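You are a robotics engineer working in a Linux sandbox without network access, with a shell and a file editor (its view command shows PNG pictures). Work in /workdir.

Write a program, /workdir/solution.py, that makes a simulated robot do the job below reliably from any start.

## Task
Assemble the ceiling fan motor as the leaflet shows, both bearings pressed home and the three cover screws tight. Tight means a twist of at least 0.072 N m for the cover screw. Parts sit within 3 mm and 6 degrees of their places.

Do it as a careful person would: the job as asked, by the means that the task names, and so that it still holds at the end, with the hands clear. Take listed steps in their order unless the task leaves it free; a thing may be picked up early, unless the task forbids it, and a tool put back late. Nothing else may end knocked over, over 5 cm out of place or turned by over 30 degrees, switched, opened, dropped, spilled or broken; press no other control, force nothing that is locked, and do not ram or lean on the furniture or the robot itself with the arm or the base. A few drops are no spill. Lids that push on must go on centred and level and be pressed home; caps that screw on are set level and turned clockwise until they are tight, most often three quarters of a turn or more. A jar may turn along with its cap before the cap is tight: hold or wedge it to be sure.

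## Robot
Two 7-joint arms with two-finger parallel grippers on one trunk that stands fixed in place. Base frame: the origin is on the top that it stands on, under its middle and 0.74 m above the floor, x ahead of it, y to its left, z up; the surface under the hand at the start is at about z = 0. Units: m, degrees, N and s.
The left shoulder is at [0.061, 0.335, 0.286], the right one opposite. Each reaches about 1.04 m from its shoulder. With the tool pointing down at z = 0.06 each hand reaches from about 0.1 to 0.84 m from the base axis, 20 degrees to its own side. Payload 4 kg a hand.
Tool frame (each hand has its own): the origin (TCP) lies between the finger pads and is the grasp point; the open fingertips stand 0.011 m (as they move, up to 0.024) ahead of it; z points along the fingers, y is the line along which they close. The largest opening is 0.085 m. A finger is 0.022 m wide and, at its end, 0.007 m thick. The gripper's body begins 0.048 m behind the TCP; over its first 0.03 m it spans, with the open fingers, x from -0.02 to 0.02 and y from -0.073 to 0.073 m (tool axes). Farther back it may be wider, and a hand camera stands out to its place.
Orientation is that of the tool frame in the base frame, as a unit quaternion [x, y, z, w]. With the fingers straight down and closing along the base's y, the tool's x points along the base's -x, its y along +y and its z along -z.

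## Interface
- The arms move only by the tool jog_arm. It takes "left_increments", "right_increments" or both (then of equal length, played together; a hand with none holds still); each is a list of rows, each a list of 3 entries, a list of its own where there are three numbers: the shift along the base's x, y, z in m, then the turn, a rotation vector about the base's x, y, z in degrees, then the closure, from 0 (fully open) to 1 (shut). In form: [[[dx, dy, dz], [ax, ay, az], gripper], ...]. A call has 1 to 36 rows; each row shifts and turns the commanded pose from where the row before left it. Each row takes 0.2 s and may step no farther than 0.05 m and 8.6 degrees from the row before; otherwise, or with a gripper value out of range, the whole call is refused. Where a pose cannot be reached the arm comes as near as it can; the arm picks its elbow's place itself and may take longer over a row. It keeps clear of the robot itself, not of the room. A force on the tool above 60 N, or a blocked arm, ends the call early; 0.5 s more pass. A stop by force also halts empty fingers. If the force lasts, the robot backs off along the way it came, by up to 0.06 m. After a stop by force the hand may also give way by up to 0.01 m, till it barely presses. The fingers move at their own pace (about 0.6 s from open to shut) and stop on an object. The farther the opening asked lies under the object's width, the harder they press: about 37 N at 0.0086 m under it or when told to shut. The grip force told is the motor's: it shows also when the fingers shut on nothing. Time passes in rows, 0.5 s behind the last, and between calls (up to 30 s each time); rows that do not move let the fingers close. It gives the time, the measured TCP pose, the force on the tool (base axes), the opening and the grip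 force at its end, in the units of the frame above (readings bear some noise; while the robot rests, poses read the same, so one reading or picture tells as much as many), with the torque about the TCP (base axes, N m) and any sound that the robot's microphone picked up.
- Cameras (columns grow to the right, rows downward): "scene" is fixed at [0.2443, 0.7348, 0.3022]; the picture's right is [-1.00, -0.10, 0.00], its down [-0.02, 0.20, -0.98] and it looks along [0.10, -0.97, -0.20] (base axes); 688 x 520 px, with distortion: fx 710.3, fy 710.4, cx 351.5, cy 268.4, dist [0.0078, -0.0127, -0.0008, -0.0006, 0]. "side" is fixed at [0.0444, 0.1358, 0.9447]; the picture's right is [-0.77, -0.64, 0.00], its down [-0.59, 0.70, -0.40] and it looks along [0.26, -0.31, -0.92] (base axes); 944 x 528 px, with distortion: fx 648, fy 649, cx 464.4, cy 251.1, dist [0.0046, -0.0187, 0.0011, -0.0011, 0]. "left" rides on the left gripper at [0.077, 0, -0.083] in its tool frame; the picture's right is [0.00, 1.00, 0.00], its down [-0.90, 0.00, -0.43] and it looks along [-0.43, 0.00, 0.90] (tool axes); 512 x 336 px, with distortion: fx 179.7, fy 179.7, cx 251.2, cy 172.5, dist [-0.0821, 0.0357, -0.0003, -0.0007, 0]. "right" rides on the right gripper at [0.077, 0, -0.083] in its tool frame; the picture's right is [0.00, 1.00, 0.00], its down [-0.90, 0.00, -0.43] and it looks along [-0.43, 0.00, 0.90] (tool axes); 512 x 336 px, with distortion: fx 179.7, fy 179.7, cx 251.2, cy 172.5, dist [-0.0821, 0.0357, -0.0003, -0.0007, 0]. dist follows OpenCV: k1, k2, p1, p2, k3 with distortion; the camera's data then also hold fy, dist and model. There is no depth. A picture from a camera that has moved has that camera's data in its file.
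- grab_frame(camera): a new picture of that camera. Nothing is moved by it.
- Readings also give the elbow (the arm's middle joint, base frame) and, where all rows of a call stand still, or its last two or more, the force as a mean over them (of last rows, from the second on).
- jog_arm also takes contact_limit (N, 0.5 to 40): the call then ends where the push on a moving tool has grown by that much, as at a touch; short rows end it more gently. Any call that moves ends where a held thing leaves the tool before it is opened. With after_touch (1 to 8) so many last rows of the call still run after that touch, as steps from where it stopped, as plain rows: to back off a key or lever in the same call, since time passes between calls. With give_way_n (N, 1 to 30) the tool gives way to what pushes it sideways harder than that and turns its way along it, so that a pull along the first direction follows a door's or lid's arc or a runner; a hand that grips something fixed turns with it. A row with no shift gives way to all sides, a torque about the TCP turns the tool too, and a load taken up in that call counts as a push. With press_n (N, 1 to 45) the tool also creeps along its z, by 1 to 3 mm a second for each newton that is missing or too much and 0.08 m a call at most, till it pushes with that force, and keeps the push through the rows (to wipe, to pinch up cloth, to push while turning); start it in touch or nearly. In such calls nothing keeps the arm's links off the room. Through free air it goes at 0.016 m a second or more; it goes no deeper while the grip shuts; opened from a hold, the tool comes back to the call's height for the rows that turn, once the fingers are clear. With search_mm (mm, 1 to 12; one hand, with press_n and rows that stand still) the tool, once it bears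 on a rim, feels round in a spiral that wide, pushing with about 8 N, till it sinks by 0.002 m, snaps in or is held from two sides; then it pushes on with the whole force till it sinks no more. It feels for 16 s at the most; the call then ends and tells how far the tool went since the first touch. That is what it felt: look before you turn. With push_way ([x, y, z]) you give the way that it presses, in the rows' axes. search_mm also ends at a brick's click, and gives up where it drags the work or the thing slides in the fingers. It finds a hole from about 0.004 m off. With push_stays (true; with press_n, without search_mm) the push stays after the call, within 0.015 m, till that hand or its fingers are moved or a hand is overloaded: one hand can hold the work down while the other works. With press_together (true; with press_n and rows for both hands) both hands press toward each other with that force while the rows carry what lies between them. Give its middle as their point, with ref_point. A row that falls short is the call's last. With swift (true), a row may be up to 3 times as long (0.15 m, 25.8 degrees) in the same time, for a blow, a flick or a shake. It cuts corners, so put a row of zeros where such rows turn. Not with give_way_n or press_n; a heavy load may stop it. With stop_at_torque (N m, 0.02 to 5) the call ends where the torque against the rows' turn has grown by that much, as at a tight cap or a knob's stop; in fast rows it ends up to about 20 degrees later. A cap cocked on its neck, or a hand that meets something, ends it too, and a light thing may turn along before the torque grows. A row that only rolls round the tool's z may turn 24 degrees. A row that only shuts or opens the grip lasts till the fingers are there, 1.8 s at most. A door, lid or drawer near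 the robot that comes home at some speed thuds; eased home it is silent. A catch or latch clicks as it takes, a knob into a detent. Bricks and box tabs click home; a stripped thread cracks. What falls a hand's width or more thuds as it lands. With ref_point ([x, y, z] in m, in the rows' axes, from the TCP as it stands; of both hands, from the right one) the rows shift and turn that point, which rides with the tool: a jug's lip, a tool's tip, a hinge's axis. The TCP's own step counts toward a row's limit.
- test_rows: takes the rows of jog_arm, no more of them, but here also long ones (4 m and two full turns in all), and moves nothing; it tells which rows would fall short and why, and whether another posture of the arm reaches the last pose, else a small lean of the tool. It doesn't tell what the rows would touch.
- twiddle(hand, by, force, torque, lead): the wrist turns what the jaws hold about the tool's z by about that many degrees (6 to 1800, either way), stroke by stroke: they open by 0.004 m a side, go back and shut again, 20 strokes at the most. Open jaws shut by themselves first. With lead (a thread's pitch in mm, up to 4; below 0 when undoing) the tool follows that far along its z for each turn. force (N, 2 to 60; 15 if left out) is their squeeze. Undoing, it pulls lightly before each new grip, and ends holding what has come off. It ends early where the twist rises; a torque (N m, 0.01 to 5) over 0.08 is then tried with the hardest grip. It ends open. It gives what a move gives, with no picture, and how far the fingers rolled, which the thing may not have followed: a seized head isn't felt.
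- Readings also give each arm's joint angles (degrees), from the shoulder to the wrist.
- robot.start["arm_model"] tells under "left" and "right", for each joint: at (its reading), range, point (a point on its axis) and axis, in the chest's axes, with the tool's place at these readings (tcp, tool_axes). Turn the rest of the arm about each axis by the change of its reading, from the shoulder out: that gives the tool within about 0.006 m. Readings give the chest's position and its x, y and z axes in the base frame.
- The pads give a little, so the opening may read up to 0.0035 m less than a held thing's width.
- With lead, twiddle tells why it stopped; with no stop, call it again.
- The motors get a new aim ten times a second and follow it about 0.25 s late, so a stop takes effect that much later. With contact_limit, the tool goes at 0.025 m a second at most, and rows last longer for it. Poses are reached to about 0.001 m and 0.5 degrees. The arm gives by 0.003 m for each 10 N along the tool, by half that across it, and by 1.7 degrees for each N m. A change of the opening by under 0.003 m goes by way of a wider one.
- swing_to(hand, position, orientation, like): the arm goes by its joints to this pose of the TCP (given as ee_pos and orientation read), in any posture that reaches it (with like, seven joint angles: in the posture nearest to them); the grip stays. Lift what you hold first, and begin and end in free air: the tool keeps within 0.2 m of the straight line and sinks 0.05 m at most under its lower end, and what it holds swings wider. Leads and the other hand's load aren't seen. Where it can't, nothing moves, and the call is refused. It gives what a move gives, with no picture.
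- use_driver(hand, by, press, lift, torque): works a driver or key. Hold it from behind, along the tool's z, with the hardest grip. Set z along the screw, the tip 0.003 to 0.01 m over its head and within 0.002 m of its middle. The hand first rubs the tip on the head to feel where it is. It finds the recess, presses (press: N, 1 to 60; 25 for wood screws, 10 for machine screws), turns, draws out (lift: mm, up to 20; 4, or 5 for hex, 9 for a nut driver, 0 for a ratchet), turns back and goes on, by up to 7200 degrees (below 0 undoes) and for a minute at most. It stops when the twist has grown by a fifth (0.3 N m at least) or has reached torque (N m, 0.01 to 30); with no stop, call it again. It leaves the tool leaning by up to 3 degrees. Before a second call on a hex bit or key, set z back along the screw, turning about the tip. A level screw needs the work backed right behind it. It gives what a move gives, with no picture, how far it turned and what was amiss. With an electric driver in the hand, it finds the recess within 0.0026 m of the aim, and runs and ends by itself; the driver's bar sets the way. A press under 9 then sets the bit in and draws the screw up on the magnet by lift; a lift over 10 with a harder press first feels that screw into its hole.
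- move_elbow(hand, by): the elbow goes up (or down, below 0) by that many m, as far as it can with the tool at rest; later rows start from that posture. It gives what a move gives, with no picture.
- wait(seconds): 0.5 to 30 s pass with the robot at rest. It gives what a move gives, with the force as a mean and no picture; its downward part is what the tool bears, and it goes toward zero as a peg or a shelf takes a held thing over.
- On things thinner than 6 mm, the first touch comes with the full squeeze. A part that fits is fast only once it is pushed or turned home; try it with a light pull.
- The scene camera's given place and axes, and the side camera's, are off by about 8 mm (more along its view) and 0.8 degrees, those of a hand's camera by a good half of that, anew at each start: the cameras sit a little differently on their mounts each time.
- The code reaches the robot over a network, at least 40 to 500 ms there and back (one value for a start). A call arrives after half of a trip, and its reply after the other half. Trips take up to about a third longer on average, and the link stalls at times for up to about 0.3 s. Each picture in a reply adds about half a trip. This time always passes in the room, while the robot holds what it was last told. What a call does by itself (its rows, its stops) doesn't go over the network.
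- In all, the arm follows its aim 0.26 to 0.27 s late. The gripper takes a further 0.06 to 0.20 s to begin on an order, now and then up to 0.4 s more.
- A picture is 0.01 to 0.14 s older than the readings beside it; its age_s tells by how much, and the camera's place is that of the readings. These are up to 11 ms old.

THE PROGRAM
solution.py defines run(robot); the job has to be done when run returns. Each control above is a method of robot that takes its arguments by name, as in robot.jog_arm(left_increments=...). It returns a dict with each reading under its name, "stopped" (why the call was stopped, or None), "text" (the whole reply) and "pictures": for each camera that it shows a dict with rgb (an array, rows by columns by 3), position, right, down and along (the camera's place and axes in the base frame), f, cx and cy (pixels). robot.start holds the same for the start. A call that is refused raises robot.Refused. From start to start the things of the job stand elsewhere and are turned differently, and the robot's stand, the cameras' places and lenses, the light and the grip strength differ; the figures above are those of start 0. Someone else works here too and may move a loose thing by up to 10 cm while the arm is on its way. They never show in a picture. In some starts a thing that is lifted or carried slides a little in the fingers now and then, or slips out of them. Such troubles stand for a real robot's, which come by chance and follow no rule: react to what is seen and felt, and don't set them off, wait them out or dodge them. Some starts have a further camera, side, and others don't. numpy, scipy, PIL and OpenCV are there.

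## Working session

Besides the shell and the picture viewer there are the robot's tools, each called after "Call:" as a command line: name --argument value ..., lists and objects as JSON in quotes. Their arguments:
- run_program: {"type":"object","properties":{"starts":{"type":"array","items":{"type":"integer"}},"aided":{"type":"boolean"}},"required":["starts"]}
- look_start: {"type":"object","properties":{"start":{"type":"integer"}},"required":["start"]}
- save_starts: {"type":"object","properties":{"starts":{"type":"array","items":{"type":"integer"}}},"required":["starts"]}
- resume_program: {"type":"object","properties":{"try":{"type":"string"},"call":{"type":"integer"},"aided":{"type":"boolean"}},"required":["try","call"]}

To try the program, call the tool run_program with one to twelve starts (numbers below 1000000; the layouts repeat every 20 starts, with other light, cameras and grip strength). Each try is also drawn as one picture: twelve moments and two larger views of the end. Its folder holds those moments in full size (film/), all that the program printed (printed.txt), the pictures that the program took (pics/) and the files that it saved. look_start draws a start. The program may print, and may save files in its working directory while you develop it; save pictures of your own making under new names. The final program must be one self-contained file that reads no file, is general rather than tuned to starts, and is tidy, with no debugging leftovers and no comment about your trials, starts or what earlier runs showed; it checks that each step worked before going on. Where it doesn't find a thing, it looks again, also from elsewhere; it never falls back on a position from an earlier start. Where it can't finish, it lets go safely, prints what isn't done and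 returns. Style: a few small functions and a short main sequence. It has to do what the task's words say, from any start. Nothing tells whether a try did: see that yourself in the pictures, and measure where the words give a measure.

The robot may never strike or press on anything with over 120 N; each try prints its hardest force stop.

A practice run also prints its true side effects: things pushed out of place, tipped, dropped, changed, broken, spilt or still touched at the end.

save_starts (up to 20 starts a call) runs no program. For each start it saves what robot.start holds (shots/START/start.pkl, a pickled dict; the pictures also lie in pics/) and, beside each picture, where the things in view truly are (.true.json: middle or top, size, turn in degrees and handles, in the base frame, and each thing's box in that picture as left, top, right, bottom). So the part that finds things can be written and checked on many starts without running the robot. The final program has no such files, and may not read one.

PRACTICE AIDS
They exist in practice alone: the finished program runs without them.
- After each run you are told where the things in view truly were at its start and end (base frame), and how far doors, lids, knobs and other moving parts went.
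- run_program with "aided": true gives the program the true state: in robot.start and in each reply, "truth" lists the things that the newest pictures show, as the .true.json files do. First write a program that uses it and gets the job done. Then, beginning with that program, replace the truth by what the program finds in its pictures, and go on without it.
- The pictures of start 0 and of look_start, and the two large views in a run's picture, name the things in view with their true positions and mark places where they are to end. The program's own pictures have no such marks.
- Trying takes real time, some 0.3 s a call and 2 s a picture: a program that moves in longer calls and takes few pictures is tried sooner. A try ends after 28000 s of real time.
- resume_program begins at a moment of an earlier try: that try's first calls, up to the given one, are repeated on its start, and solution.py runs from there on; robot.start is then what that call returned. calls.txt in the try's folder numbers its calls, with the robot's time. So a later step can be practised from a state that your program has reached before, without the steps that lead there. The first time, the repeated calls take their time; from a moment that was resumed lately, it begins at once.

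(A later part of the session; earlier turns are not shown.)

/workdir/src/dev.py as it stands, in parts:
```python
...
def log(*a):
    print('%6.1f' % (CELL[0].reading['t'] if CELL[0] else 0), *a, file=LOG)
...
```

Call:
run_program --starts '[0,2,8,18,23,26,29,31,35,7,5,12]' --aided true

```text
start 0: the program ran to its end; ended at 896 s after 678 calls; force stops 0; side effects: none; picture: runs/026_start0/film.png
truly, at the start (base frame, m): rotor ring middle [0.251, -0.306, 0.009], turned 102.0 degrees; wound stator middle [0.43, -0.264, 0.061], turned -81.0 degrees; upper motor cover middle [0.415, 0.145, 0.021], turned -70.0 degrees; grey dust seal middle [0.231, -0.133, 0.005], turned 180.0 degrees; small black bearing middle [0.201, 0.006, 0.005], turned 68.0 degrees; large red bearing middle [0.187, 0.086, 0.006], turned 75.0 degrees; cover screw middle [0.505, -0.035, 0.041], turned -90.0 degrees; cover screw middle [0.505, -0.065, 0.041], turned -90.0 degrees; cover screw middle [0.505, -0.095, 0.041], turned -90.0 degrees; yellow screwdriver middle [0.505, -0.128, 0.083], turned -90.0 degrees; stator block middle [0.43, -0.264, 0.008], turned -81.0 degrees; ceiling fan motor leaflet middle [0.637, -0.08, 0.133], turned -90.0 degrees; lower motor cover middle [0.36, -0.08, 0.018], turned -90.0 degrees; yellow sleeve middle [0.32, 0.31, 0.03], turned -90.0 degrees; black sleeve middle [0.32, 0.35, 0.03], turned -90.0 degrees; shielded bearing middle [0.44, 0.4, 0.005], turned -90.0 degrees
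truly, at the end (base frame, m): rotor ring middle [0.251, -0.306, 0.009], turned 102.0 degrees; wound stator middle [0.43, -0.264, 0.061], turned -81.0 degrees; upper motor cover middle [0.36, -0.078, 0.057], turned -90.0 degrees; grey dust seal middle [0.231, -0.133, 0.005], turned 180.0 degrees; small black bearing middle [0.201, 0.006, 0.005], turned 68.0 degrees; large red bearing middle [0.187, 0.086, 0.006], turned 75.0 degrees; cover screw middle [0.286, -0.078, 0.043], turned -106.0 degrees; cover screw middle [0.397, -0.143, 0.043], turned 138.0 degrees; cover screw middle [0.397, -0.015, 0.043], turned 106.0 degrees; lower motor cover middle [0.36, -0.079, 0.018], turned -90.0 degrees; yellow screwdriver middle [0.505, -0.128, 0.083], turned -90.0 degrees; ceiling fan motor leaflet middle [0.637, -0.08, 0.133], turned -90.0 degrees; stator block middle [0.43, -0.264, 0.008], turned -81.0 degrees; yellow sleeve middle [0.32, 0.31, 0.03], turned -90.0 degrees; black sleeve middle [0.32, 0.35, 0.03], turned -90.0 degrees; sleeve rack middle [0.32, 0.37, 0.014], turned -90.0 degrees
0 ok 376.7
1 ok 657.9
2 ok 895.5

start 2: the program ran to its end; ended at 627 s after 479 calls; force stops 0; side effects: none; picture: runs/026_start2/film.png
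truly, at the start (base frame, m): rotor ring middle [0.187, -0.592, 0.009], turned 164.0 degrees; wound stator middle [0.459, -0.609, 0.056], turned -86.0 degrees; upper motor cover middle [0.423, -0.142, 0.021], turned -79.0 degrees; grey dust seal middle [0.151, -0.381, 0.005], turned 120.0 degrees; small black bearing middle [0.288, -0.184, 0.005], turned 179.0 degrees; large red bearing middle [0.208, -0.23, 0.006], turned -36.0 degrees; cover screw middle [0.505, -0.335, 0.041], turned -90.0 degrees; cover screw middle [0.505, -0.365, 0.041], turned -90.0 degrees; cover screw middle [0.505, -0.395, 0.041], turned -90.0 degrees; yellow screwdriver middle [0.505, -0.428, 0.083], turned -90.0 degrees; yellow sleeve middle [0.32, 0.01, 0.03], turned -90.0 degrees; black sleeve middle [0.32, 0.05, 0.03], turned -90.0 degrees; shielded bearing middle [0.44, 0.1, 0.005], turned -90.0 degrees; red sleeve middle [0.32, 0.09, 0.03], turned -90.0 degrees; sleeve rack middle [0.32, 0.07, 0.014], turned -90.0 degrees; lower motor cover middle [0.36, -0.38, 0.018], turned -90.0 degrees
truly, at the end (base frame, m): rotor ring middle [0.187, -0.592, 0.009], turned 164.0 degrees; wound stator middle [0.459, -0.609, 0.056], turned -86.0 degrees; upper motor cover middle [0.36, -0.38, 0.057], turned -90.0 degrees; grey dust seal middle [0.151, -0.381, 0.005], turned 120.0 degrees; small black bearing middle [0.288, -0.184, 0.005], turned 179.0 degrees; large red bearing middle [0.208, -0.23, 0.006], turned -36.0 degrees; cover screw middle [0.506, -0.336, 0.041], turned -162.0 degrees; cover screw middle [0.536, -0.356, 0.004], turned 155.0 degrees; cover screw middle [0.505, -0.395, 0.041], turned -90.0 degrees; yellow screwdriver middle [0.505, -0.428, 0.083], turned -90.0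 degrees; ceiling fan motor leaflet middle [0.637, -0.38, 0.133], turned -90.0 degrees; lower motor cover middle [0.36, -0.38, 0.018], turned -90.0 degrees; stator block middle [0.473, -0.518, 0.008], turned -91.0 degrees; yellow sleeve middle [0.32, 0.01, 0.03], turned -90.0 degrees; black sleeve middle [0.32, 0.05, 0.03], turned -90.0 degrees; shielded bearing middle [0.44, 0.1, 0.005], turned -90.0 degrees
[cover] Trouble: the upper cover did not come up
[cover] Trouble: stopped in row 7 (right hand): the held thing left the tool; the commanded pose is now the measured one
0 Trouble stopped in row 13 (right hand): the held thing left the tool; the commanded pose is now the measured one
0 Trouble the fingers missed the screw
0 Trouble the screw does not go in

start 8: the program ran to its end; ended at 504 s after 350 calls; force stops 0; side effects: none; picture: runs/026_start8/film.png
truly, at the start (base frame, m): rotor ring middle [0.163, -0.57, 0.009], turned 28.0 degrees; wound stator middle [0.415, -0.609, 0.056], turned 65.0 degrees; upper motor cover middle [0.411, -0.178, 0.021], turned 81.0 degrees; grey dust seal middle [0.133, -0.398, 0.005], turned 57.0 degrees; small black bearing middle [0.251, -0.238, 0.005], turned -26.0 degrees; large red bearing middle [0.174, -0.312, 0.006], turned 140.0 degrees; cover screw middle [0.505, -0.335, 0.041], turned -90.0 degrees; cover screw middle [0.505, -0.365, 0.041], turned -90.0 degrees; cover screw middle [0.505, -0.395, 0.041], turned -90.0 degrees; yellow screwdriver middle [0.505, -0.428, 0.083], turned -90.0 degrees; stator block middle [0.471, -0.532, 0.008], turned -107.0 degrees; ceiling fan motor leaflet middle [0.637, -0.38, 0.133], turned -90.0 degrees; lower motor cover middle [0.36, -0.38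, 0.018], turned -90.0 degrees; yellow sleeve middle [0.32, 0.01, 0.03], turned -90.0 degrees; black sleeve middle [0.32, 0.05, 0.03], turned -90.0 degrees; red sleeve middle [0.32, 0.09, 0.03], turned -90.0 degrees
truly, at the end (base frame, m): rotor ring middle [0.163, -0.57, 0.009], turned 28.0 degrees; wound stator middle [0.415, -0.609, 0.056], turned 65.0 degrees; upper motor cover middle [0.36, -0.379, 0.057], turned 38.0 degrees; grey dust seal middle [0.133, -0.398, 0.005], turned 57.0 degrees; small black bearing middle [0.251, -0.238, 0.005], turned -26.0 degrees; large red bearing middle [0.174, -0.312, 0.006], turned 140.0 degrees; cover screw middle [0.286, -0.39, 0.043], turned 45.0 degrees; cover screw middle [0.505, -0.365, 0.041], turned -90.0 degrees; cover screw middle [0.505, -0.395, 0.041], turned -90.0 degrees; lower motor cover middle [0.359, -0.381, 0.018], turned -83.0 degrees; yellow screwdriver middle [0.505, -0.428, 0.083], turned -90.0 degrees; stator block middle [0.471, -0.532, 0.008], turned -107.0 degrees; ceiling fan motor leaflet middle [0.637, -0.38, 0.133], turned -90.0 degrees; yellow sleeve middle [0.32, 0.01, 0.03], turned -90.0 degrees
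0 Trouble the screw does not stand in its hole
0 Trouble the fingers missed the stray screw
0 Trouble the fingers missed the stray screw

start 18: the program ran to its end; ended at 769 s after 502 calls; force stops 0; side effects: none; picture: runs/026_start18/film.png
truly, at the start (base frame, m): rotor ring middle [0.284, -0.361, 0.009], turned 135.0 degrees; wound stator middle [0.459, -0.361, 0.061], turned -65.0 degrees; upper motor cover middle [0.407, 0.113, 0.021], turned 100.0 degrees; grey dust seal middle [0.498, -0.235, 0.005], turned -34.0 degrees; small black bearing middle [0.434, -0.255, 0.005], turned -79.0 degrees; large red bearing middle [0.202, 0.173, 0.006], turned -172.0 degrees; cover screw middle [0.505, -0.085, 0.041], turned -90.0 degrees; cover screw middle [0.505, -0.115, 0.041], turned -90.0 degrees; cover screw middle [0.505, -0.145, 0.041], turned -90.0 degrees; yellow screwdriver middle [0.505, -0.178, 0.083], turned -90.0 degrees; stator block middle [0.459, -0.361, 0.008], turned -65.0 degrees; ceiling fan motor leaflet middle [0.637, -0.13, 0.133], turned -90.0 degrees; lower motor cover middle [0.36, -0.13, 0.018], turned -90.0 degrees; yellow sleeve middle [0.32, 0.26, 0.03], turned -90.0 degrees
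truly, at the end (base frame, m): rotor ring middle [0.284, -0.361, 0.009], turned 135.0 degrees; wound stator middle [0.459, -0.361, 0.061], turned -65.0 degrees; upper motor cover middle [0.36, -0.129, 0.057], turned 150.0 degrees; grey dust seal middle [0.498, -0.235, 0.005], turned -34.0 degrees; small black bearing middle [0.434, -0.255, 0.005], turned -79.0 degrees; large red bearing middle [0.202, 0.173, 0.006], turned -172.0 degrees; cover screw middle [0.286, -0.13, 0.043], turned -46.0 degrees; cover screw middle [0.397, -0.194, 0.043], turned 136.0 degrees; cover screw middle [0.505, -0.15, 0.043], turned -52.0 degrees; yellow screwdriver middle [0.502, -0.182, 0.082], turned -91.0 degrees; ceiling fan motor leaflet middle [0.637, -0.13, 0.133], turned -90.0 degrees; lower motor cover middle [0.36, -0.13, 0.018], turned -90.0 degrees; stator block middle [0.459, -0.361, 0.008], turned -65.0 degrees; large stator middle [0.36, 0.52, 0.061], turned -90.0 degrees
0 ok 425.4
1 ok 617.1
2 Trouble the fingers missed the stray screw
2 Trouble the fingers missed the stray screw
2 Trouble the fingers missed the stray screw

start 23: the program ran to its end; ended at 294 s after 201 calls; force stops 0; side effects: none; picture: runs/026_start23/film.png
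truly, at the start (base frame, m): rotor ring middle [0.57, -0.62, 0.009], turned 57.0 degrees; wound stator middle [0.703, -0.347, 0.056], turned -118.0 degrees; upper motor cover middle [0.375, -0.161, 0.021], turned 57.0 degrees; grey dust seal middle [0.591, -0.449, 0.005], turned -77.0 degrees; small black bearing middle [0.345, -0.43, 0.005], turned 101.0 degrees; large red bearing middle [0.439, -0.487, 0.006], turned -173.0 degrees; cover screw middle [0.594, -0.162, 0.041], turned -45.0 degrees; cover screw middle [0.615, -0.184, 0.041], turned -45.0 degrees; cover screw middle [0.636, -0.205, 0.041], turned -45.0 degrees; yellow sleeve middle [0.219, -0.049, 0.03], turned -45.0 degrees; black sleeve middle [0.191, -0.021, 0.03], turned -45.0 degrees; red sleeve middle [0.163, 0.007, 0.03], turned -45.0 degrees; sleeve rack middle [0.177, -0.007, 0.014], turned -45.0 degrees; shielded bearing middle [0.24, 0.099, 0.005], turned -45.0 degrees; blue sleeve middle [0.134, 0.035, 0.03], turned -45.0 degrees; lower motor cover middle [0.523, -0.297, 0.018], turned -45.0 degrees
truly, at the end (base frame, m): rotor ring middle [0.57, -0.62, 0.009], turned 57.0 degrees; wound stator middle [0.703, -0.347, 0.056], turned -118.0 degrees; upper motor cover middle [0.523, -0.295, 0.057], turned 75.0 degrees; grey dust seal middle [0.591, -0.449, 0.005], turned -77.0 degrees; small black bearing middle [0.345, -0.43, 0.005], turned 101.0 degrees; large red bearing middle [0.439, -0.487, 0.006], turned -173.0 degrees; cover screw middle [0.442, -0.369, 0.004], turned -78.0 degrees; cover screw middle [0.615, -0.184, 0.041], turned -45.0 degrees; cover screw middle [0.636, -0.205, 0.041], turned -45.0 degrees; yellow screwdriver middle [0.66, -0.228, 0.083], turned -45.0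 degrees; ceiling fan motor leaflet middle [0.708, -0.094, 0.133], turned -45.0 degrees; lower motor cover middle [0.523, -0.297, 0.018], turned -45.0 degrees; stator block middle [0.752, -0.395, 0.008], turned -39.0 degrees; stator leaflet middle [0.257, 0.356, 0.133], turned -45.0 degrees; yellow sleeve middle [0.219, -0.049, 0.03], turned -45.0 degrees; shielded bearing middle [0.24, 0.099, 0.005], turned -45.0 degrees
0 Trouble the fingers missed the stray screw
0 Trouble the fingers missed the stray screw
0 Trouble the fingers missed the stray screw

start 26: the program ran to its end; ended at 984 s after 569 calls; force stops 0; side effects: none; picture: runs/026_start26/film.png
truly, at the start (base frame, m): rotor ring middle [0.518, -0.592, 0.009], turned -89.0 degrees; wound stator middle [0.765, -0.431, 0.056], turned 93.0 degrees; upper motor cover middle [0.409, -0.138, 0.021], turned -137.0 degrees; grey dust seal middle [0.375, -0.49, 0.005], turned -91.0 degrees; small black bearing middle [0.212, -0.141, 0.005], turned 47.0 degrees; large red bearing middle [0.276, -0.241, 0.006], turned -9.0 degrees; cover screw middle [0.594, -0.163, 0.041], turned -45.0 degrees; cover screw middle [0.615, -0.184, 0.041], turned -45.0 degrees; cover screw middle [0.636, -0.205, 0.041], turned -45.0 degrees; ceiling fan motor leaflet middle [0.715, -0.098, 0.133], turned -44.0 degrees; yellow screwdriver middle [0.66, -0.228, 0.083], turned -45.0 degrees; yellow sleeve middle [0.219, -0.049, 0.03], turned -45.0 degrees; lower motor cover middle [0.523, -0.297, 0.018], turned -45.0 degrees; black sleeve middle [0.191, -0.021, 0.03], turned -45.0 degrees; shielded bearing middle [0.24, 0.099, 0.005], turned -45.0 degrees; red sleeve middle [0.163, 0.007, 0.03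], turned -45.0 degrees
truly, at the end (base frame, m): rotor ring middle [0.518, -0.592, 0.009], turned -89.0 degrees; wound stator middle [0.765, -0.431, 0.056], turned 93.0 degrees; upper motor cover middle [0.533, -0.298, 0.071], turned -153.0 degrees; grey dust seal middle [0.375, -0.49, 0.005], turned -91.0 degrees; small black bearing middle [0.212, -0.141, 0.005], turned 47.0 degrees; large red bearing middle [0.276, -0.241, 0.006], turned -9.0 degrees; cover screw middle [0.497, -0.36, 0.049], turned 35.0 degrees; cover screw middle [0.609, -0.303, 0.078], turned -131.0 degrees; cover screw middle [0.636, -0.205, 0.041], turned -45.0 degrees; lower motor cover middle [0.544, -0.299, 0.034], turned -35.0 degrees; yellow screwdriver middle [0.66, -0.228, 0.083], turned -45.0 degrees; stator block middle [0.714, -0.366, 0.008], turned -44.0 degrees; ceiling fan motor leaflet middle [0.715, -0.098, 0.133], turned -44.0 degrees; stator leaflet middle [0.257, 0.356, 0.133], turned -45.0 degrees; yellow sleeve middle [0.219, -0.049, 0.03], turned -45.0 degrees; black sleeve middle [0.191, -0.021, 0.03], turned -45.0 degrees
0 Trouble the screw does not stand in its hole
0 ok 594.2
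1 Trouble the screw does not stand in its hole
1 Trouble stopped in row 5 (right hand): the held thing left the tool; the commanded pose is now the measured one
1 Trouble the fingers missed the stray screw

start 29: the program ran to its end; ended at 596 s after 388 calls; force stops 0; side effects: none; picture: runs/026_start29/film.png
truly, at the start (base frame, m): rotor ring middle [0.589, -0.619, 0.009], turned -111.0 degrees; wound stator middle [0.736, -0.399, 0.061], turned -35.0 degrees; upper motor cover middle [0.385, -0.112, 0.021], turned -34.0 degrees; grey dust seal middle [0.495, -0.445, 0.005], turned -78.0 degrees; small black bearing middle [0.311, -0.337, 0.005], turned 167.0 degrees; large red bearing middle [0.221, -0.361, 0.006], turned 129.0 degrees; yellow screwdriver middle [0.66, -0.228, 0.083], turned -45.0 degrees; ceiling fan motor leaflet middle [0.717, -0.1, 0.133], turned -43.0 degrees; lower motor cover middle [0.523, -0.297, 0.018], turned -45.0 degrees; yellow sleeve middle [0.219, -0.049, 0.03], turned -45.0 degrees; black sleeve middle [0.191, -0.021, 0.03], turned -45.0 degrees; shielded bearing middle [0.24, 0.099, 0.005], turned -45.0 degrees; red sleeve middle [0.163, 0.007, 0.03], turned -45.0 degrees
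truly, at the end (base frame, m): rotor ring middle [0.589, -0.619, 0.009], turned -111.0 degrees; wound stator middle [0.736, -0.399, 0.061], turned -35.0 degrees; upper motor cover middle [0.523, -0.295, 0.057], turned -45.0 degrees; grey dust seal middle [0.495, -0.445, 0.005], turned -78.0 degrees; small black bearing middle [0.311, -0.337, 0.005], turned 167.0 degrees; large red bearing middle [0.221, -0.361, 0.006], turned 129.0 degrees; cover screw middle [0.47, -0.348, 0.043], turned -24.0 degrees; cover screw middle [0.616, -0.184, 0.041], turned -151.0 degrees; cover screw middle [0.636, -0.205, 0.041], turned -45.0 degrees; yellow screwdriver middle [0.66, -0.228, 0.083], turned -45.0 degrees; lower motor cover middle [0.523, -0.296, 0.018], turned -46.0 degrees; ceiling fan motor leaflet middle [0.717, -0.1, 0.133], turned -43.0 degrees; stator block middle [0.736, -0.399, 0.008], turned -35.0 degrees; stator leaflet middle [0.257, 0.356, 0.133], turned -45.0 degrees; shielded bearing middle [0.24, 0.099, 0.005], turned -45.0 degrees
0 ok 384.4
1 Trouble the arm falls short
1 Trouble the arm falls short
1 Trouble the arm falls short

start 31: the program ran to its end; ended at 859 s after 512 calls; force stops 0; side effects: none; picture: runs/026_start31/film.png
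truly, at the start (base frame, m): rotor ring middle [0.292, -0.305, 0.009], turned 112.0 degrees; wound stator middle [0.456, -0.262, 0.061], turned -92.0 degrees; upper motor cover middle [0.412, 0.154, 0.021], turned -76.0 degrees; grey dust seal middle [0.113, -0.046, 0.005], turned 50.0 degrees; small black bearing middle [0.226, -0.124, 0.005], turned 115.0 degrees; large red bearing middle [0.222, 0.155, 0.006], turned 47.0 degrees; cover screw middle [0.505, -0.035, 0.041], turned -90.0 degrees; cover screw middle [0.505, -0.065, 0.041], turned -90.0 degrees; cover screw middle [0.505, -0.095, 0.041], turned -90.0 degrees; yellow screwdriver middle [0.505, -0.128, 0.083], turned -90.0 degrees; ceiling fan motor leaflet middle [0.637, -0.08, 0.133], turned -90.0 degrees; lower motor cover middle [0.36, -0.08, 0.018], turned -90.0 degrees; stator block middle [0.456, -0.262, 0.008], turned -92.0 degrees; yellow sleeve middle [0.32, 0.31, 0.03], turned -90.0 degrees; black sleeve middle [0.32, 0.35, 0.03], turned -90.0 degrees; red sleeve middle [0.32, 0.39, 0.03], turned -90.0 degrees
truly, at the end (base frame, m): rotor ring middle [0.292, -0.305, 0.009], turned 112.0 degrees; wound stator middle [0.456, -0.262, 0.061], turned -92.0 degrees; upper motor cover middle [0.361, -0.081, 0.057], turned -90.0 degrees; grey dust seal middle [0.113, -0.046, 0.005], turned 50.0 degrees; small black bearing middle [0.226, -0.124, 0.005], turned 115.0 degrees; large red bearing middle [0.222, 0.155, 0.006], turned 47.0 degrees; cover screw middle [0.286, -0.08, 0.043], turned -158.0 degrees; cover screw middle [0.397, -0.144, 0.043], turned -169.0 degrees; cover screw middle [0.505, -0.095, 0.041], turned -44.0 degrees; yellow screwdriver middle [0.505, -0.128, 0.083],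 turned -90.0 degrees; lower motor cover middle [0.36, -0.08, 0.018], turned -90.0 degrees; ceiling fan motor leaflet middle [0.637, -0.08, 0.133], turned -90.0 degrees; stator block middle [0.456, -0.262, 0.008], turned -92.0 degrees; large stator middle [0.36, 0.57, 0.061], turned -90.0 degrees
0 ok 413.7
1 ok 647.3
2 Trouble the arm falls short
2 Trouble the arm falls short
2 Trouble the arm falls short

start 35: the program ran to its end; ended at 342 s after 243 calls; force stops 0; side effects: none; picture: runs/026_start35/film.png
truly, at the start (base frame, m): rotor ring middle [0.235, -0.284, 0.009], turned -172.0 degrees; wound stator middle [0.443, -0.253, 0.056], turned 64.0 degrees; upper motor cover middle [0.424, 0.14, 0.021], turned 80.0 degrees; grey dust seal middle [0.236, -0.144, 0.005], turned -82.0 degrees; small black bearing middle [0.16, -0.044, 0.005], turned -39.0 degrees; large red bearing middle [0.256, 0.087, 0.006], turned -117.0 degrees; cover screw middle [0.505, -0.035, 0.041], turned -90.0 degrees; cover screw middle [0.505, -0.065, 0.041], turned -90.0 degrees; cover screw middle [0.505, -0.095, 0.041], turned -90.0 degrees; yellow screwdriver middle [0.505, -0.128, 0.083], turned -90.0 degrees; ceiling fan motor leaflet middle [0.638, -0.086, 0.133], turned -92.0 degrees; stator block middle [0.467, -0.32, 0.008], turned -92.0 degrees; lower motor cover middle [0.36, -0.08, 0.018], turned -90.0 degrees; yellow sleeve middle [0.32, 0.31, 0.03], turned -90.0 degrees
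truly, at the end (base frame, m): rotor ring middle [0.235, -0.284, 0.009], turned -172.0 degrees; wound stator middle [0.443, -0.253, 0.056], turned 64.0 degrees; upper motor cover middle [0.36, -0.08, 0.057], turned 29.0 degrees; grey dust seal middle [0.236, -0.144, 0.005], turned -82.0 degrees; small black bearing middle [0.16, -0.044, 0.005], turned -39.0 degrees; large red bearing middle [0.256, 0.087, 0.006], turned -117.0 degrees; cover screw middle [0.505, -0.035, 0.041], turned -17.0 degrees; cover screw middle [0.505, -0.065, 0.041], turned -90.0 degrees; cover screw middle [0.505, -0.095, 0.041], turned -90.0 degrees; yellow screwdriver middle [0.505, -0.128, 0.083], turned -90.0 degrees; lower motor cover middle [0.36, -0.08, 0.018], turned -90.0 degrees; ceiling fan motor leaflet middle [0.638, -0.086, 0.133], turned -92.0 degrees; stator block middle [0.467, -0.32, 0.008], turned -92.0 degrees; large stator middle [0.36, 0.57, 0.061], turned -90.0 degrees; yellow sleeve middle [0.32, 0.31, 0.03], turned -90.0 degrees
0 Trouble the arm falls short
0 Trouble the arm falls short
0 Trouble the arm falls short

start 7: the program ran to its end; ended at 442 s after 284 calls; force stops 0; side effects: none; picture: runs/026_start7/film.png
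truly, at the start (base frame, m): rotor ring middle [0.172, -0.599, 0.009], turned -20.0 degrees; wound stator middle [0.437, -0.606, 0.061], turned -104.0 degrees; upper motor cover middle [0.363, -0.123, 0.021], turned -84.0 degrees; grey dust seal middle [0.178, -0.37, 0.005], turned -19.0 degrees; small black bearing middle [0.191, -0.255, 0.005], turned 157.0 degrees; large red bearing middle [0.181, -0.124, 0.006], turned 11.0 degrees; cover screw middle [0.505, -0.335, 0.041], turned -90.0 degrees; cover screw middle [0.505, -0.365, 0.041], turned -90.0 degrees; cover screw middle [0.505, -0.395, 0.041], turned -90.0 degrees; yellow screwdriver middle [0.505, -0.428, 0.083], turned -90.0 degrees; stator block middle [0.437, -0.606, 0.008], turned -104.0 degrees; lower motor cover middle [0.36, -0.38, 0.018], turned -90.0 degrees; ceiling fan motor leaflet middle [0.637, -0.38, 0.133], turned -90.0 degrees; yellow sleeve middle [0.32, 0.01, 0.03], turned -90.0 degrees; black sleeve middle [0.32, 0.05, 0.03], turned -90.0 degrees; red sleeve middle [0.32, 0.09, 0.03], turned -90.0 degrees
truly, at the end (base frame, m): rotor ring middle [0.172, -0.599, 0.009], turned -20.0 degrees; wound stator middle [0.437, -0.606, 0.061], turned -104.0 degrees; upper motor cover middle [0.361, -0.379, 0.057], turned -91.0 degrees; grey dust seal middle [0.178, -0.37, 0.005], turned -19.0 degrees; small black bearing middle [0.191, -0.255, 0.005], turned 157.0 degrees; large red bearing middle [0.181, -0.124, 0.006], turned 11.0 degrees; cover screw middle [0.506, -0.34, 0.043], turned 130.0 degrees; cover screw middle [0.505, -0.365, 0.041], turned -90.0 degrees; cover screw middle [0.505, -0.395, 0.041], turned -90.0 degrees; yellow screwdriver middle [0.505, -0.428, 0.083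], turned -90.0 degrees; ceiling fan motor leaflet middle [0.637, -0.38, 0.133], turned -90.0 degrees; lower motor cover middle [0.36, -0.38, 0.018], turned -91.0 degrees; stator block middle [0.437, -0.606, 0.008], turned -104.0 degrees; yellow sleeve middle [0.32, 0.01, 0.03], turned -90.0 degrees; black sleeve middle [0.32, 0.05, 0.03], turned -90.0 degrees
0 Trouble the fingers missed the stray screw
0 Trouble no pose of the hand reaches it
0 Trouble no pose of the hand reaches it

start 5: the program ran to its end; ended at 966 s after 540 calls; force stops 0; side effects: none; picture: runs/026_start5/film.png
truly, at the start (base frame, m): rotor ring middle [0.218, -0.261, 0.009], turned -85.0 degrees; wound stator middle [0.445, -0.372, 0.056], turned 68.0 degrees; upper motor cover middle [0.287, 0.138, 0.021], turned 106.0 degrees; grey dust seal middle [0.435, -0.21, 0.005], turned -154.0 degrees; small black bearing middle [0.125, -0.057, 0.005], turned 20.0 degrees; large red bearing middle [0.212, -0.011, 0.006], turned 86.0 degrees; cover screw middle [0.505, -0.035, 0.041], turned -90.0 degrees; cover screw middle [0.505, -0.065, 0.041], turned -90.0 degrees; cover screw middle [0.505, -0.095, 0.041], turned -90.0 degrees; yellow screwdriver middle [0.505, -0.128, 0.083], turned -90.0 degrees; stator block middle [0.454, -0.292, 0.008], turned -94.0 degrees; yellow sleeve middle [0.32, 0.31, 0.03], turned -90.0 degrees; ceiling fan motor leaflet middle [0.637, -0.08, 0.133], turned -90.0 degrees; lower motor cover middle [0.36, -0.08, 0.018], turned -90.0 degrees; black sleeve middle [0.32, 0.35, 0.03], turned -90.0 degrees; red sleeve middle [0.32, 0.39, 0.03], turned -90.0 degrees
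truly, at the end (base frame, m): rotor ring middle [0.218, -0.261, 0.009], turned -85.0 degrees; wound stator middle [0.445, -0.372, 0.056], turned 68.0 degrees; upper motor cover middle [0.361, -0.08, 0.057], turned 31.0 degrees; grey dust seal middle [0.435, -0.21, 0.005], turned -154.0 degrees; small black bearing middle [0.125, -0.057, 0.005], turned 20.0 degrees; large red bearing middle [0.212, -0.011, 0.006], turned 86.0 degrees; cover screw middle [0.286, -0.08, 0.043], turned -22.0 degrees; cover screw middle [0.398, -0.143, 0.043], turned -20.0 degrees; cover screw middle [0.397, -0.015, 0.043], turned -101.0 degrees; lower motor cover middle [0.36, -0.08, 0.018], turned -89.0 degrees; yellow screwdriver middle [0.505, -0.127, 0.082], turned -90.0 degrees; ceiling fan motor leaflet middle [0.637, -0.08, 0.133], turned -90.0 degrees; stator block middle [0.454, -0.292, 0.008], turned -94.0 degrees; yellow sleeve middle [0.32, 0.31, 0.03], turned -90.0 degrees; black sleeve middle [0.32, 0.35, 0.03], turned -90.0 degrees; sleeve rack middle [0.32, 0.37, 0.014], turned -90.0 degrees
0 ok 482.1
1 ok 710.8
2 ok 965.6

start 12: the program ran to its end; ended at 520 s after 343 calls; force stops 0; side effects: none; picture: runs/026_start12/film.png
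truly, at the start (base frame, m): rotor ring middle [0.236, -0.296, 0.009], turned -176.0 degrees; wound stator middle [0.412, -0.309, 0.056], turned 176.0 degrees; upper motor cover middle [0.367, 0.162, 0.021], turned -178.0 degrees; grey dust seal middle [0.139, -0.133, 0.005], turned 1.0 degrees; small black bearing middle [0.187, 0.049, 0.005], turned 10.0 degrees; large red bearing middle [0.121, 0.116, 0.006], turned 130.0 degrees; cover screw middle [0.505, -0.035, 0.041], turned -90.0 degrees; cover screw middle [0.505, -0.065, 0.041], turned -90.0 degrees; cover screw middle [0.505, -0.095, 0.041], turned -90.0 degrees; yellow screwdriver middle [0.505, -0.128, 0.083], turned -90.0 degrees; stator block middle [0.47, -0.272, 0.008], turned -116.0 degrees; ceiling fan motor leaflet middle [0.637, -0.08, 0.133], turned -90.0 degrees; lower motor cover middle [0.36, -0.08, 0.018], turned -90.0 degrees; yellow sleeve middle [0.32, 0.31, 0.03], turned -90.0 degrees; black sleeve middle [0.32, 0.35, 0.03], turned -90.0 degrees; red sleeve middle [0.32, 0.39, 0.03], turned -90.0 degrees
truly, at the end (base frame, m): rotor ring middle [0.236, -0.296, 0.009], turned -176.0 degrees; wound stator middle [0.412, -0.309, 0.056], turned 176.0 degrees; upper motor cover middle [0.362, -0.08, 0.057], turned 151.0 degrees; grey dust seal middle [0.139, -0.133, 0.005], turned 1.0 degrees; small black bearing middle [0.187, 0.049, 0.005], turned 10.0 degrees; large red bearing middle [0.121, 0.116, 0.006], turned 130.0 degrees; cover screw middle [0.366, 0.115, 0.004], turned 64.0 degrees; cover screw middle [0.505, -0.065, 0.041], turned -90.0 degrees; cover screw middle [0.505, -0.095, 0.041], turned -90.0 degrees; yellow screwdriver middle [0.505, -0.128, 0.083], turned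 -90.0 degrees; lower motor cover middle [0.359, -0.08, 0.018], turned -91.0 degrees; ceiling fan motor leaflet middle [0.637, -0.08, 0.133], turned -90.0 degrees; stator block middle [0.47, -0.272, 0.008], turned -116.0 degrees; yellow sleeve middle [0.32, 0.31, 0.03], turned -90.0 degrees; large stator middle [0.36, 0.57, 0.061], turned -90.0 degrees; black sleeve middle [0.32, 0.35, 0.03], turned -90.0 degrees
0 Trouble the screw does not stand in its hole
0 Trouble no pose of the hand reaches it
0 Trouble the arm falls short
```

```bash
cd /workdir; cat > rs.sh <<'EOF'
#!/bin/bash
# rs.sh run start [range]: rescue summary
sed -n '/DROP/,$p' runs/$1_start$2/log.txt | grep -E "^ *[0-9.]+ (DROP|find_stray|grab|lay_down|fit_lying|recover_screw d|check_screw|>>>|set_down|   sunk|#[0-9]+ .*(thud|left the tool|blocked))" | grep -v "grab_frame" | sed 's/array//g; s/  */ /g; s/ T \[[^]]*\]//; s/sunk: foot \[[^ ]* *[^ ]* *[^ ]* \([0-9.]*\) *\] F.*/~\1/' | awk '{ if ($2 ~ /^~/) {printf "%s ", $2} else print }' | cut -c1-200 | sed -n "${3:-1,60}p"
EOF
chmod +x rs.sh; for s in 0 8 12; do echo "== $s"; ./rs.sh 026 $s; done
```

```text
== 0
 205.9 DROP [145, 46, 106]
 223.2 find_stray [144, 50, 41] [([144, 47, 48], 0), ([145, 11, 41], 0), ([144, -18, 41], 0)]
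 240.4 grab w 0.0089 roll -4 tilt 0 [(([ 0.3, 0.5, 16.6]), 1)]
 252.7 lay_down heading -18 tilt 59
 257.7 fit_lying off [-17.6 7.2] heading 348 true [(([-1.1, -0.6, 4. ]), 78)]
 274.6 grab w 0.0089 roll -67 tilt 59 [(([-5.7, 0.9, 27.6]), 78)]
~0.0408 ~0.0408 ~0.0406 ~0.0405 ~0.0408 ~0.0348  323.3 recover_screw done
~0.0347  376.7 check_screw seen 0.08 [2. 0.8] err [ 0.7 -0.8 0. ] tilt 0.0/0 [([0.285, -0.078, 0.043], 0)]
 376.7 >>> 0 ok 376.7
 419.8 DROP [60, -42, 124]
 433.9 find_stray [60, -47, 42] [([-75, 2, 43], 0), ([61, -42, 50], 0), ([144, -18, 41], 0)]
 453.4 grab w 0.0089 roll -59 tilt 0 [(([-4.9, -0.9, 15.7]), 9)]
 464.5 lay_down heading -18 tilt 59
 469.5 fit_lying off [-13.6 6. ] heading 352 true [(([-1.2, -0.8, 3. ]), 78)]
 486.7 grab w 0.0095 roll -62 tilt 59 [(([-5. , 0.3, 27. ]), 79)]
~0.0399 ~0.04 ~0.0397 ~0.0397 ~0.0399 ~0.0348  533.5 recover_screw done
~0.0421 ~0.0421 ~0.0421 ~0.0421 ~0.0422 ~0.0422 ~0.042 ~0.0423 ~0.0423 ~0.0422 ~0.0423 ~0.0421 ~0.0421 ~0.0359  657.9 check_screw seen 0.12 [-2.2 2. ] err [ 1.2 -0.7 0. ] tilt 0.0/0 [([0.396, -0.143, 
 657.9 >>> 1 ok 657.9
 695.9 DROP [81, 45, 103]
 712.9 find_stray [112, 66, 0] [([-75, 2, 43], 0), ([34, -64, 43], 0), ([112, 64, 3], 78)]
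 731.1 grab w 0.0163 roll -52 tilt 0 [(([-1.3, 0.2, 20.6]), 79)]
 741.7 lay_down heading -18 tilt 59
 746.8 fit_lying off [-4.4 -1.2] heading 76 true [(([ 0. , -1.1, 4. ]), 78)]
 761.7 grab w 0.0090 roll 24 tilt 0 [(([ 5.5, 1. , 19.8]), 80)]
 774.0 lay_down heading -18 tilt 0
 778.2 fit_lying off [-0.4 -0.4] heading 340 true [(([-0.1, -0.2, 4. ]), 78)]
 795.3 grab w 0.0093 roll -72 tilt 59 [(([-5.7, 0.4, 27.4]), 78)]
~0.0407 ~0.0406 ~0.0406 ~0.0407 ~0.0407 ~0.0352  843.8 recover_screw done
~0.0361  895.5 check_screw seen 0.18 [-0.2 1.2] err [0.6 0.4 0. ] tilt 0.0/0 [([0.397, -0.015, 0.043], 0)]
 895.5 >>> 2 ok 895.5
== 8
 214.6 DROP [-56, 2, 175]
 229.7 find_stray [-156, 0, 0] [([-161, 1, 4], 78), ([144, 12, 41], 0), ([144, -17, 41], 0)]
 249.3 grab w 0.0038 roll -27 tilt 22 [(([ 3.2, 4.5, 26.7]), 82)]
 263.4 lay_down heading -48 tilt 59
 270.8 fit_lying off [ 3.2 -10.4] heading 212 true [(([1.2, 1.1, 4. ]), 78)]
 285.7 grab w 0.0090 roll 11 tilt 0 [(([-5.4, -0. , 19.7]), 83)]
 298.0 lay_down heading 131 tilt 0
 303.4 fit_lying off [-0.8 0. ] heading 312 true [(([1.3, 0.9, 4. ]), 78)]
 321.0 grab w 0.0089 roll -71 tilt 59 [(([-6.4, -0.6, 26.7]), 78)]
~0.0349  341.6 recover_screw done
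~0.0419 ~0.0421 ~0.042 ~0.0417 ~0.0419 ~0.0349  428.1 check_screw TROUBLE the screw does not stand in its hole
 428.1 >>> 0 Trouble the screw does not stand in its hole
 447.4 find_stray [-72, -7, 42] [([-74, -1, 43], 0), ([144, 12, 41], 0), ([144, -17, 41], 0)]
 463.3 #323 move/rise/grab [0.2864, -0.3888, 0.0941] F [0.6, 0.2, -0.3] w 0.0001 row 3: the held thing left the tool {}
 464.6 grab TROUBLE the fingers missed the stray screw
 464.6 >>> 0 Trouble the fingers missed the stray screw
 484.2 find_stray [-71, -12, 42] [([-73, -8, 43], 0), ([144, 12, 41], 0), ([144, -17, 41], 0)]
 500.0 grab TROUBLE the fingers missed the stray screw
 500.0 >>> 0 Trouble the fingers missed the stray screw
== 12
 228.3 DROP [-75, 0, 77]
 244.0 find_stray [-136, 29, 0] [([-143, 31, 4], 78), ([143, 10, 41], 0), ([143, -19, 41], 0)]
 263.9 grab w 0.0091 roll -59 tilt 0 [(([-4.9, -1.1, 20.6]), 80)]
 276.0 lay_down heading -14 tilt 59
 281.3 fit_lying off [ 0.8 -9.6] heading 124 true [(([-0.4, -1. , 4. ]), 78)]
 298.8 grab w 0.0090 roll 69 tilt 0 [(([ 5.8, -0.4, 19.7]), 77)]
 312.9 lay_down heading -14 tilt 0
 317.6 fit_lying off [-2. -0.8] heading 348 true [(([-0.6, -0.6, 4. ]), 78)]
 336.0 grab w 0.0087 roll -68 tilt 59 [(([-6.1, 0.4, 25.1]), 80)]
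~0.0387 ~0.0389 ~0.0386 ~0.0386 ~0.0388 ~0.0347  390.3 recover_screw done
~0.0349  446.5 check_screw TROUBLE the screw does not stand in its hole
 446.5 >>> 0 Trouble the screw does not stand in its hole
 466.2 find_stray [-74, 1, 42] [([-74, 0, 43], 0), ([143, 10, 41], 0), ([143, -19, 41], 0)]
 485.7 grab w 0.0088 roll -47 tilt 0 [(([ 2.9, -0.1, 23.6]), 7)]
 497.7 lay_down heading -14 tilt 59
 503.4 fit_lying off [-4.4 5.6] heading 336 true [(([-0.9, 0.1, 4. ]), 78)]
 503.4 grab TROUBLE no pose of the hand reaches it
 503.4 >>> 0 Trouble no pose of the hand reaches it
 515.9 find_stray TROUBLE the arm falls short
 515.9 >>> 0 Trouble the arm falls short
```

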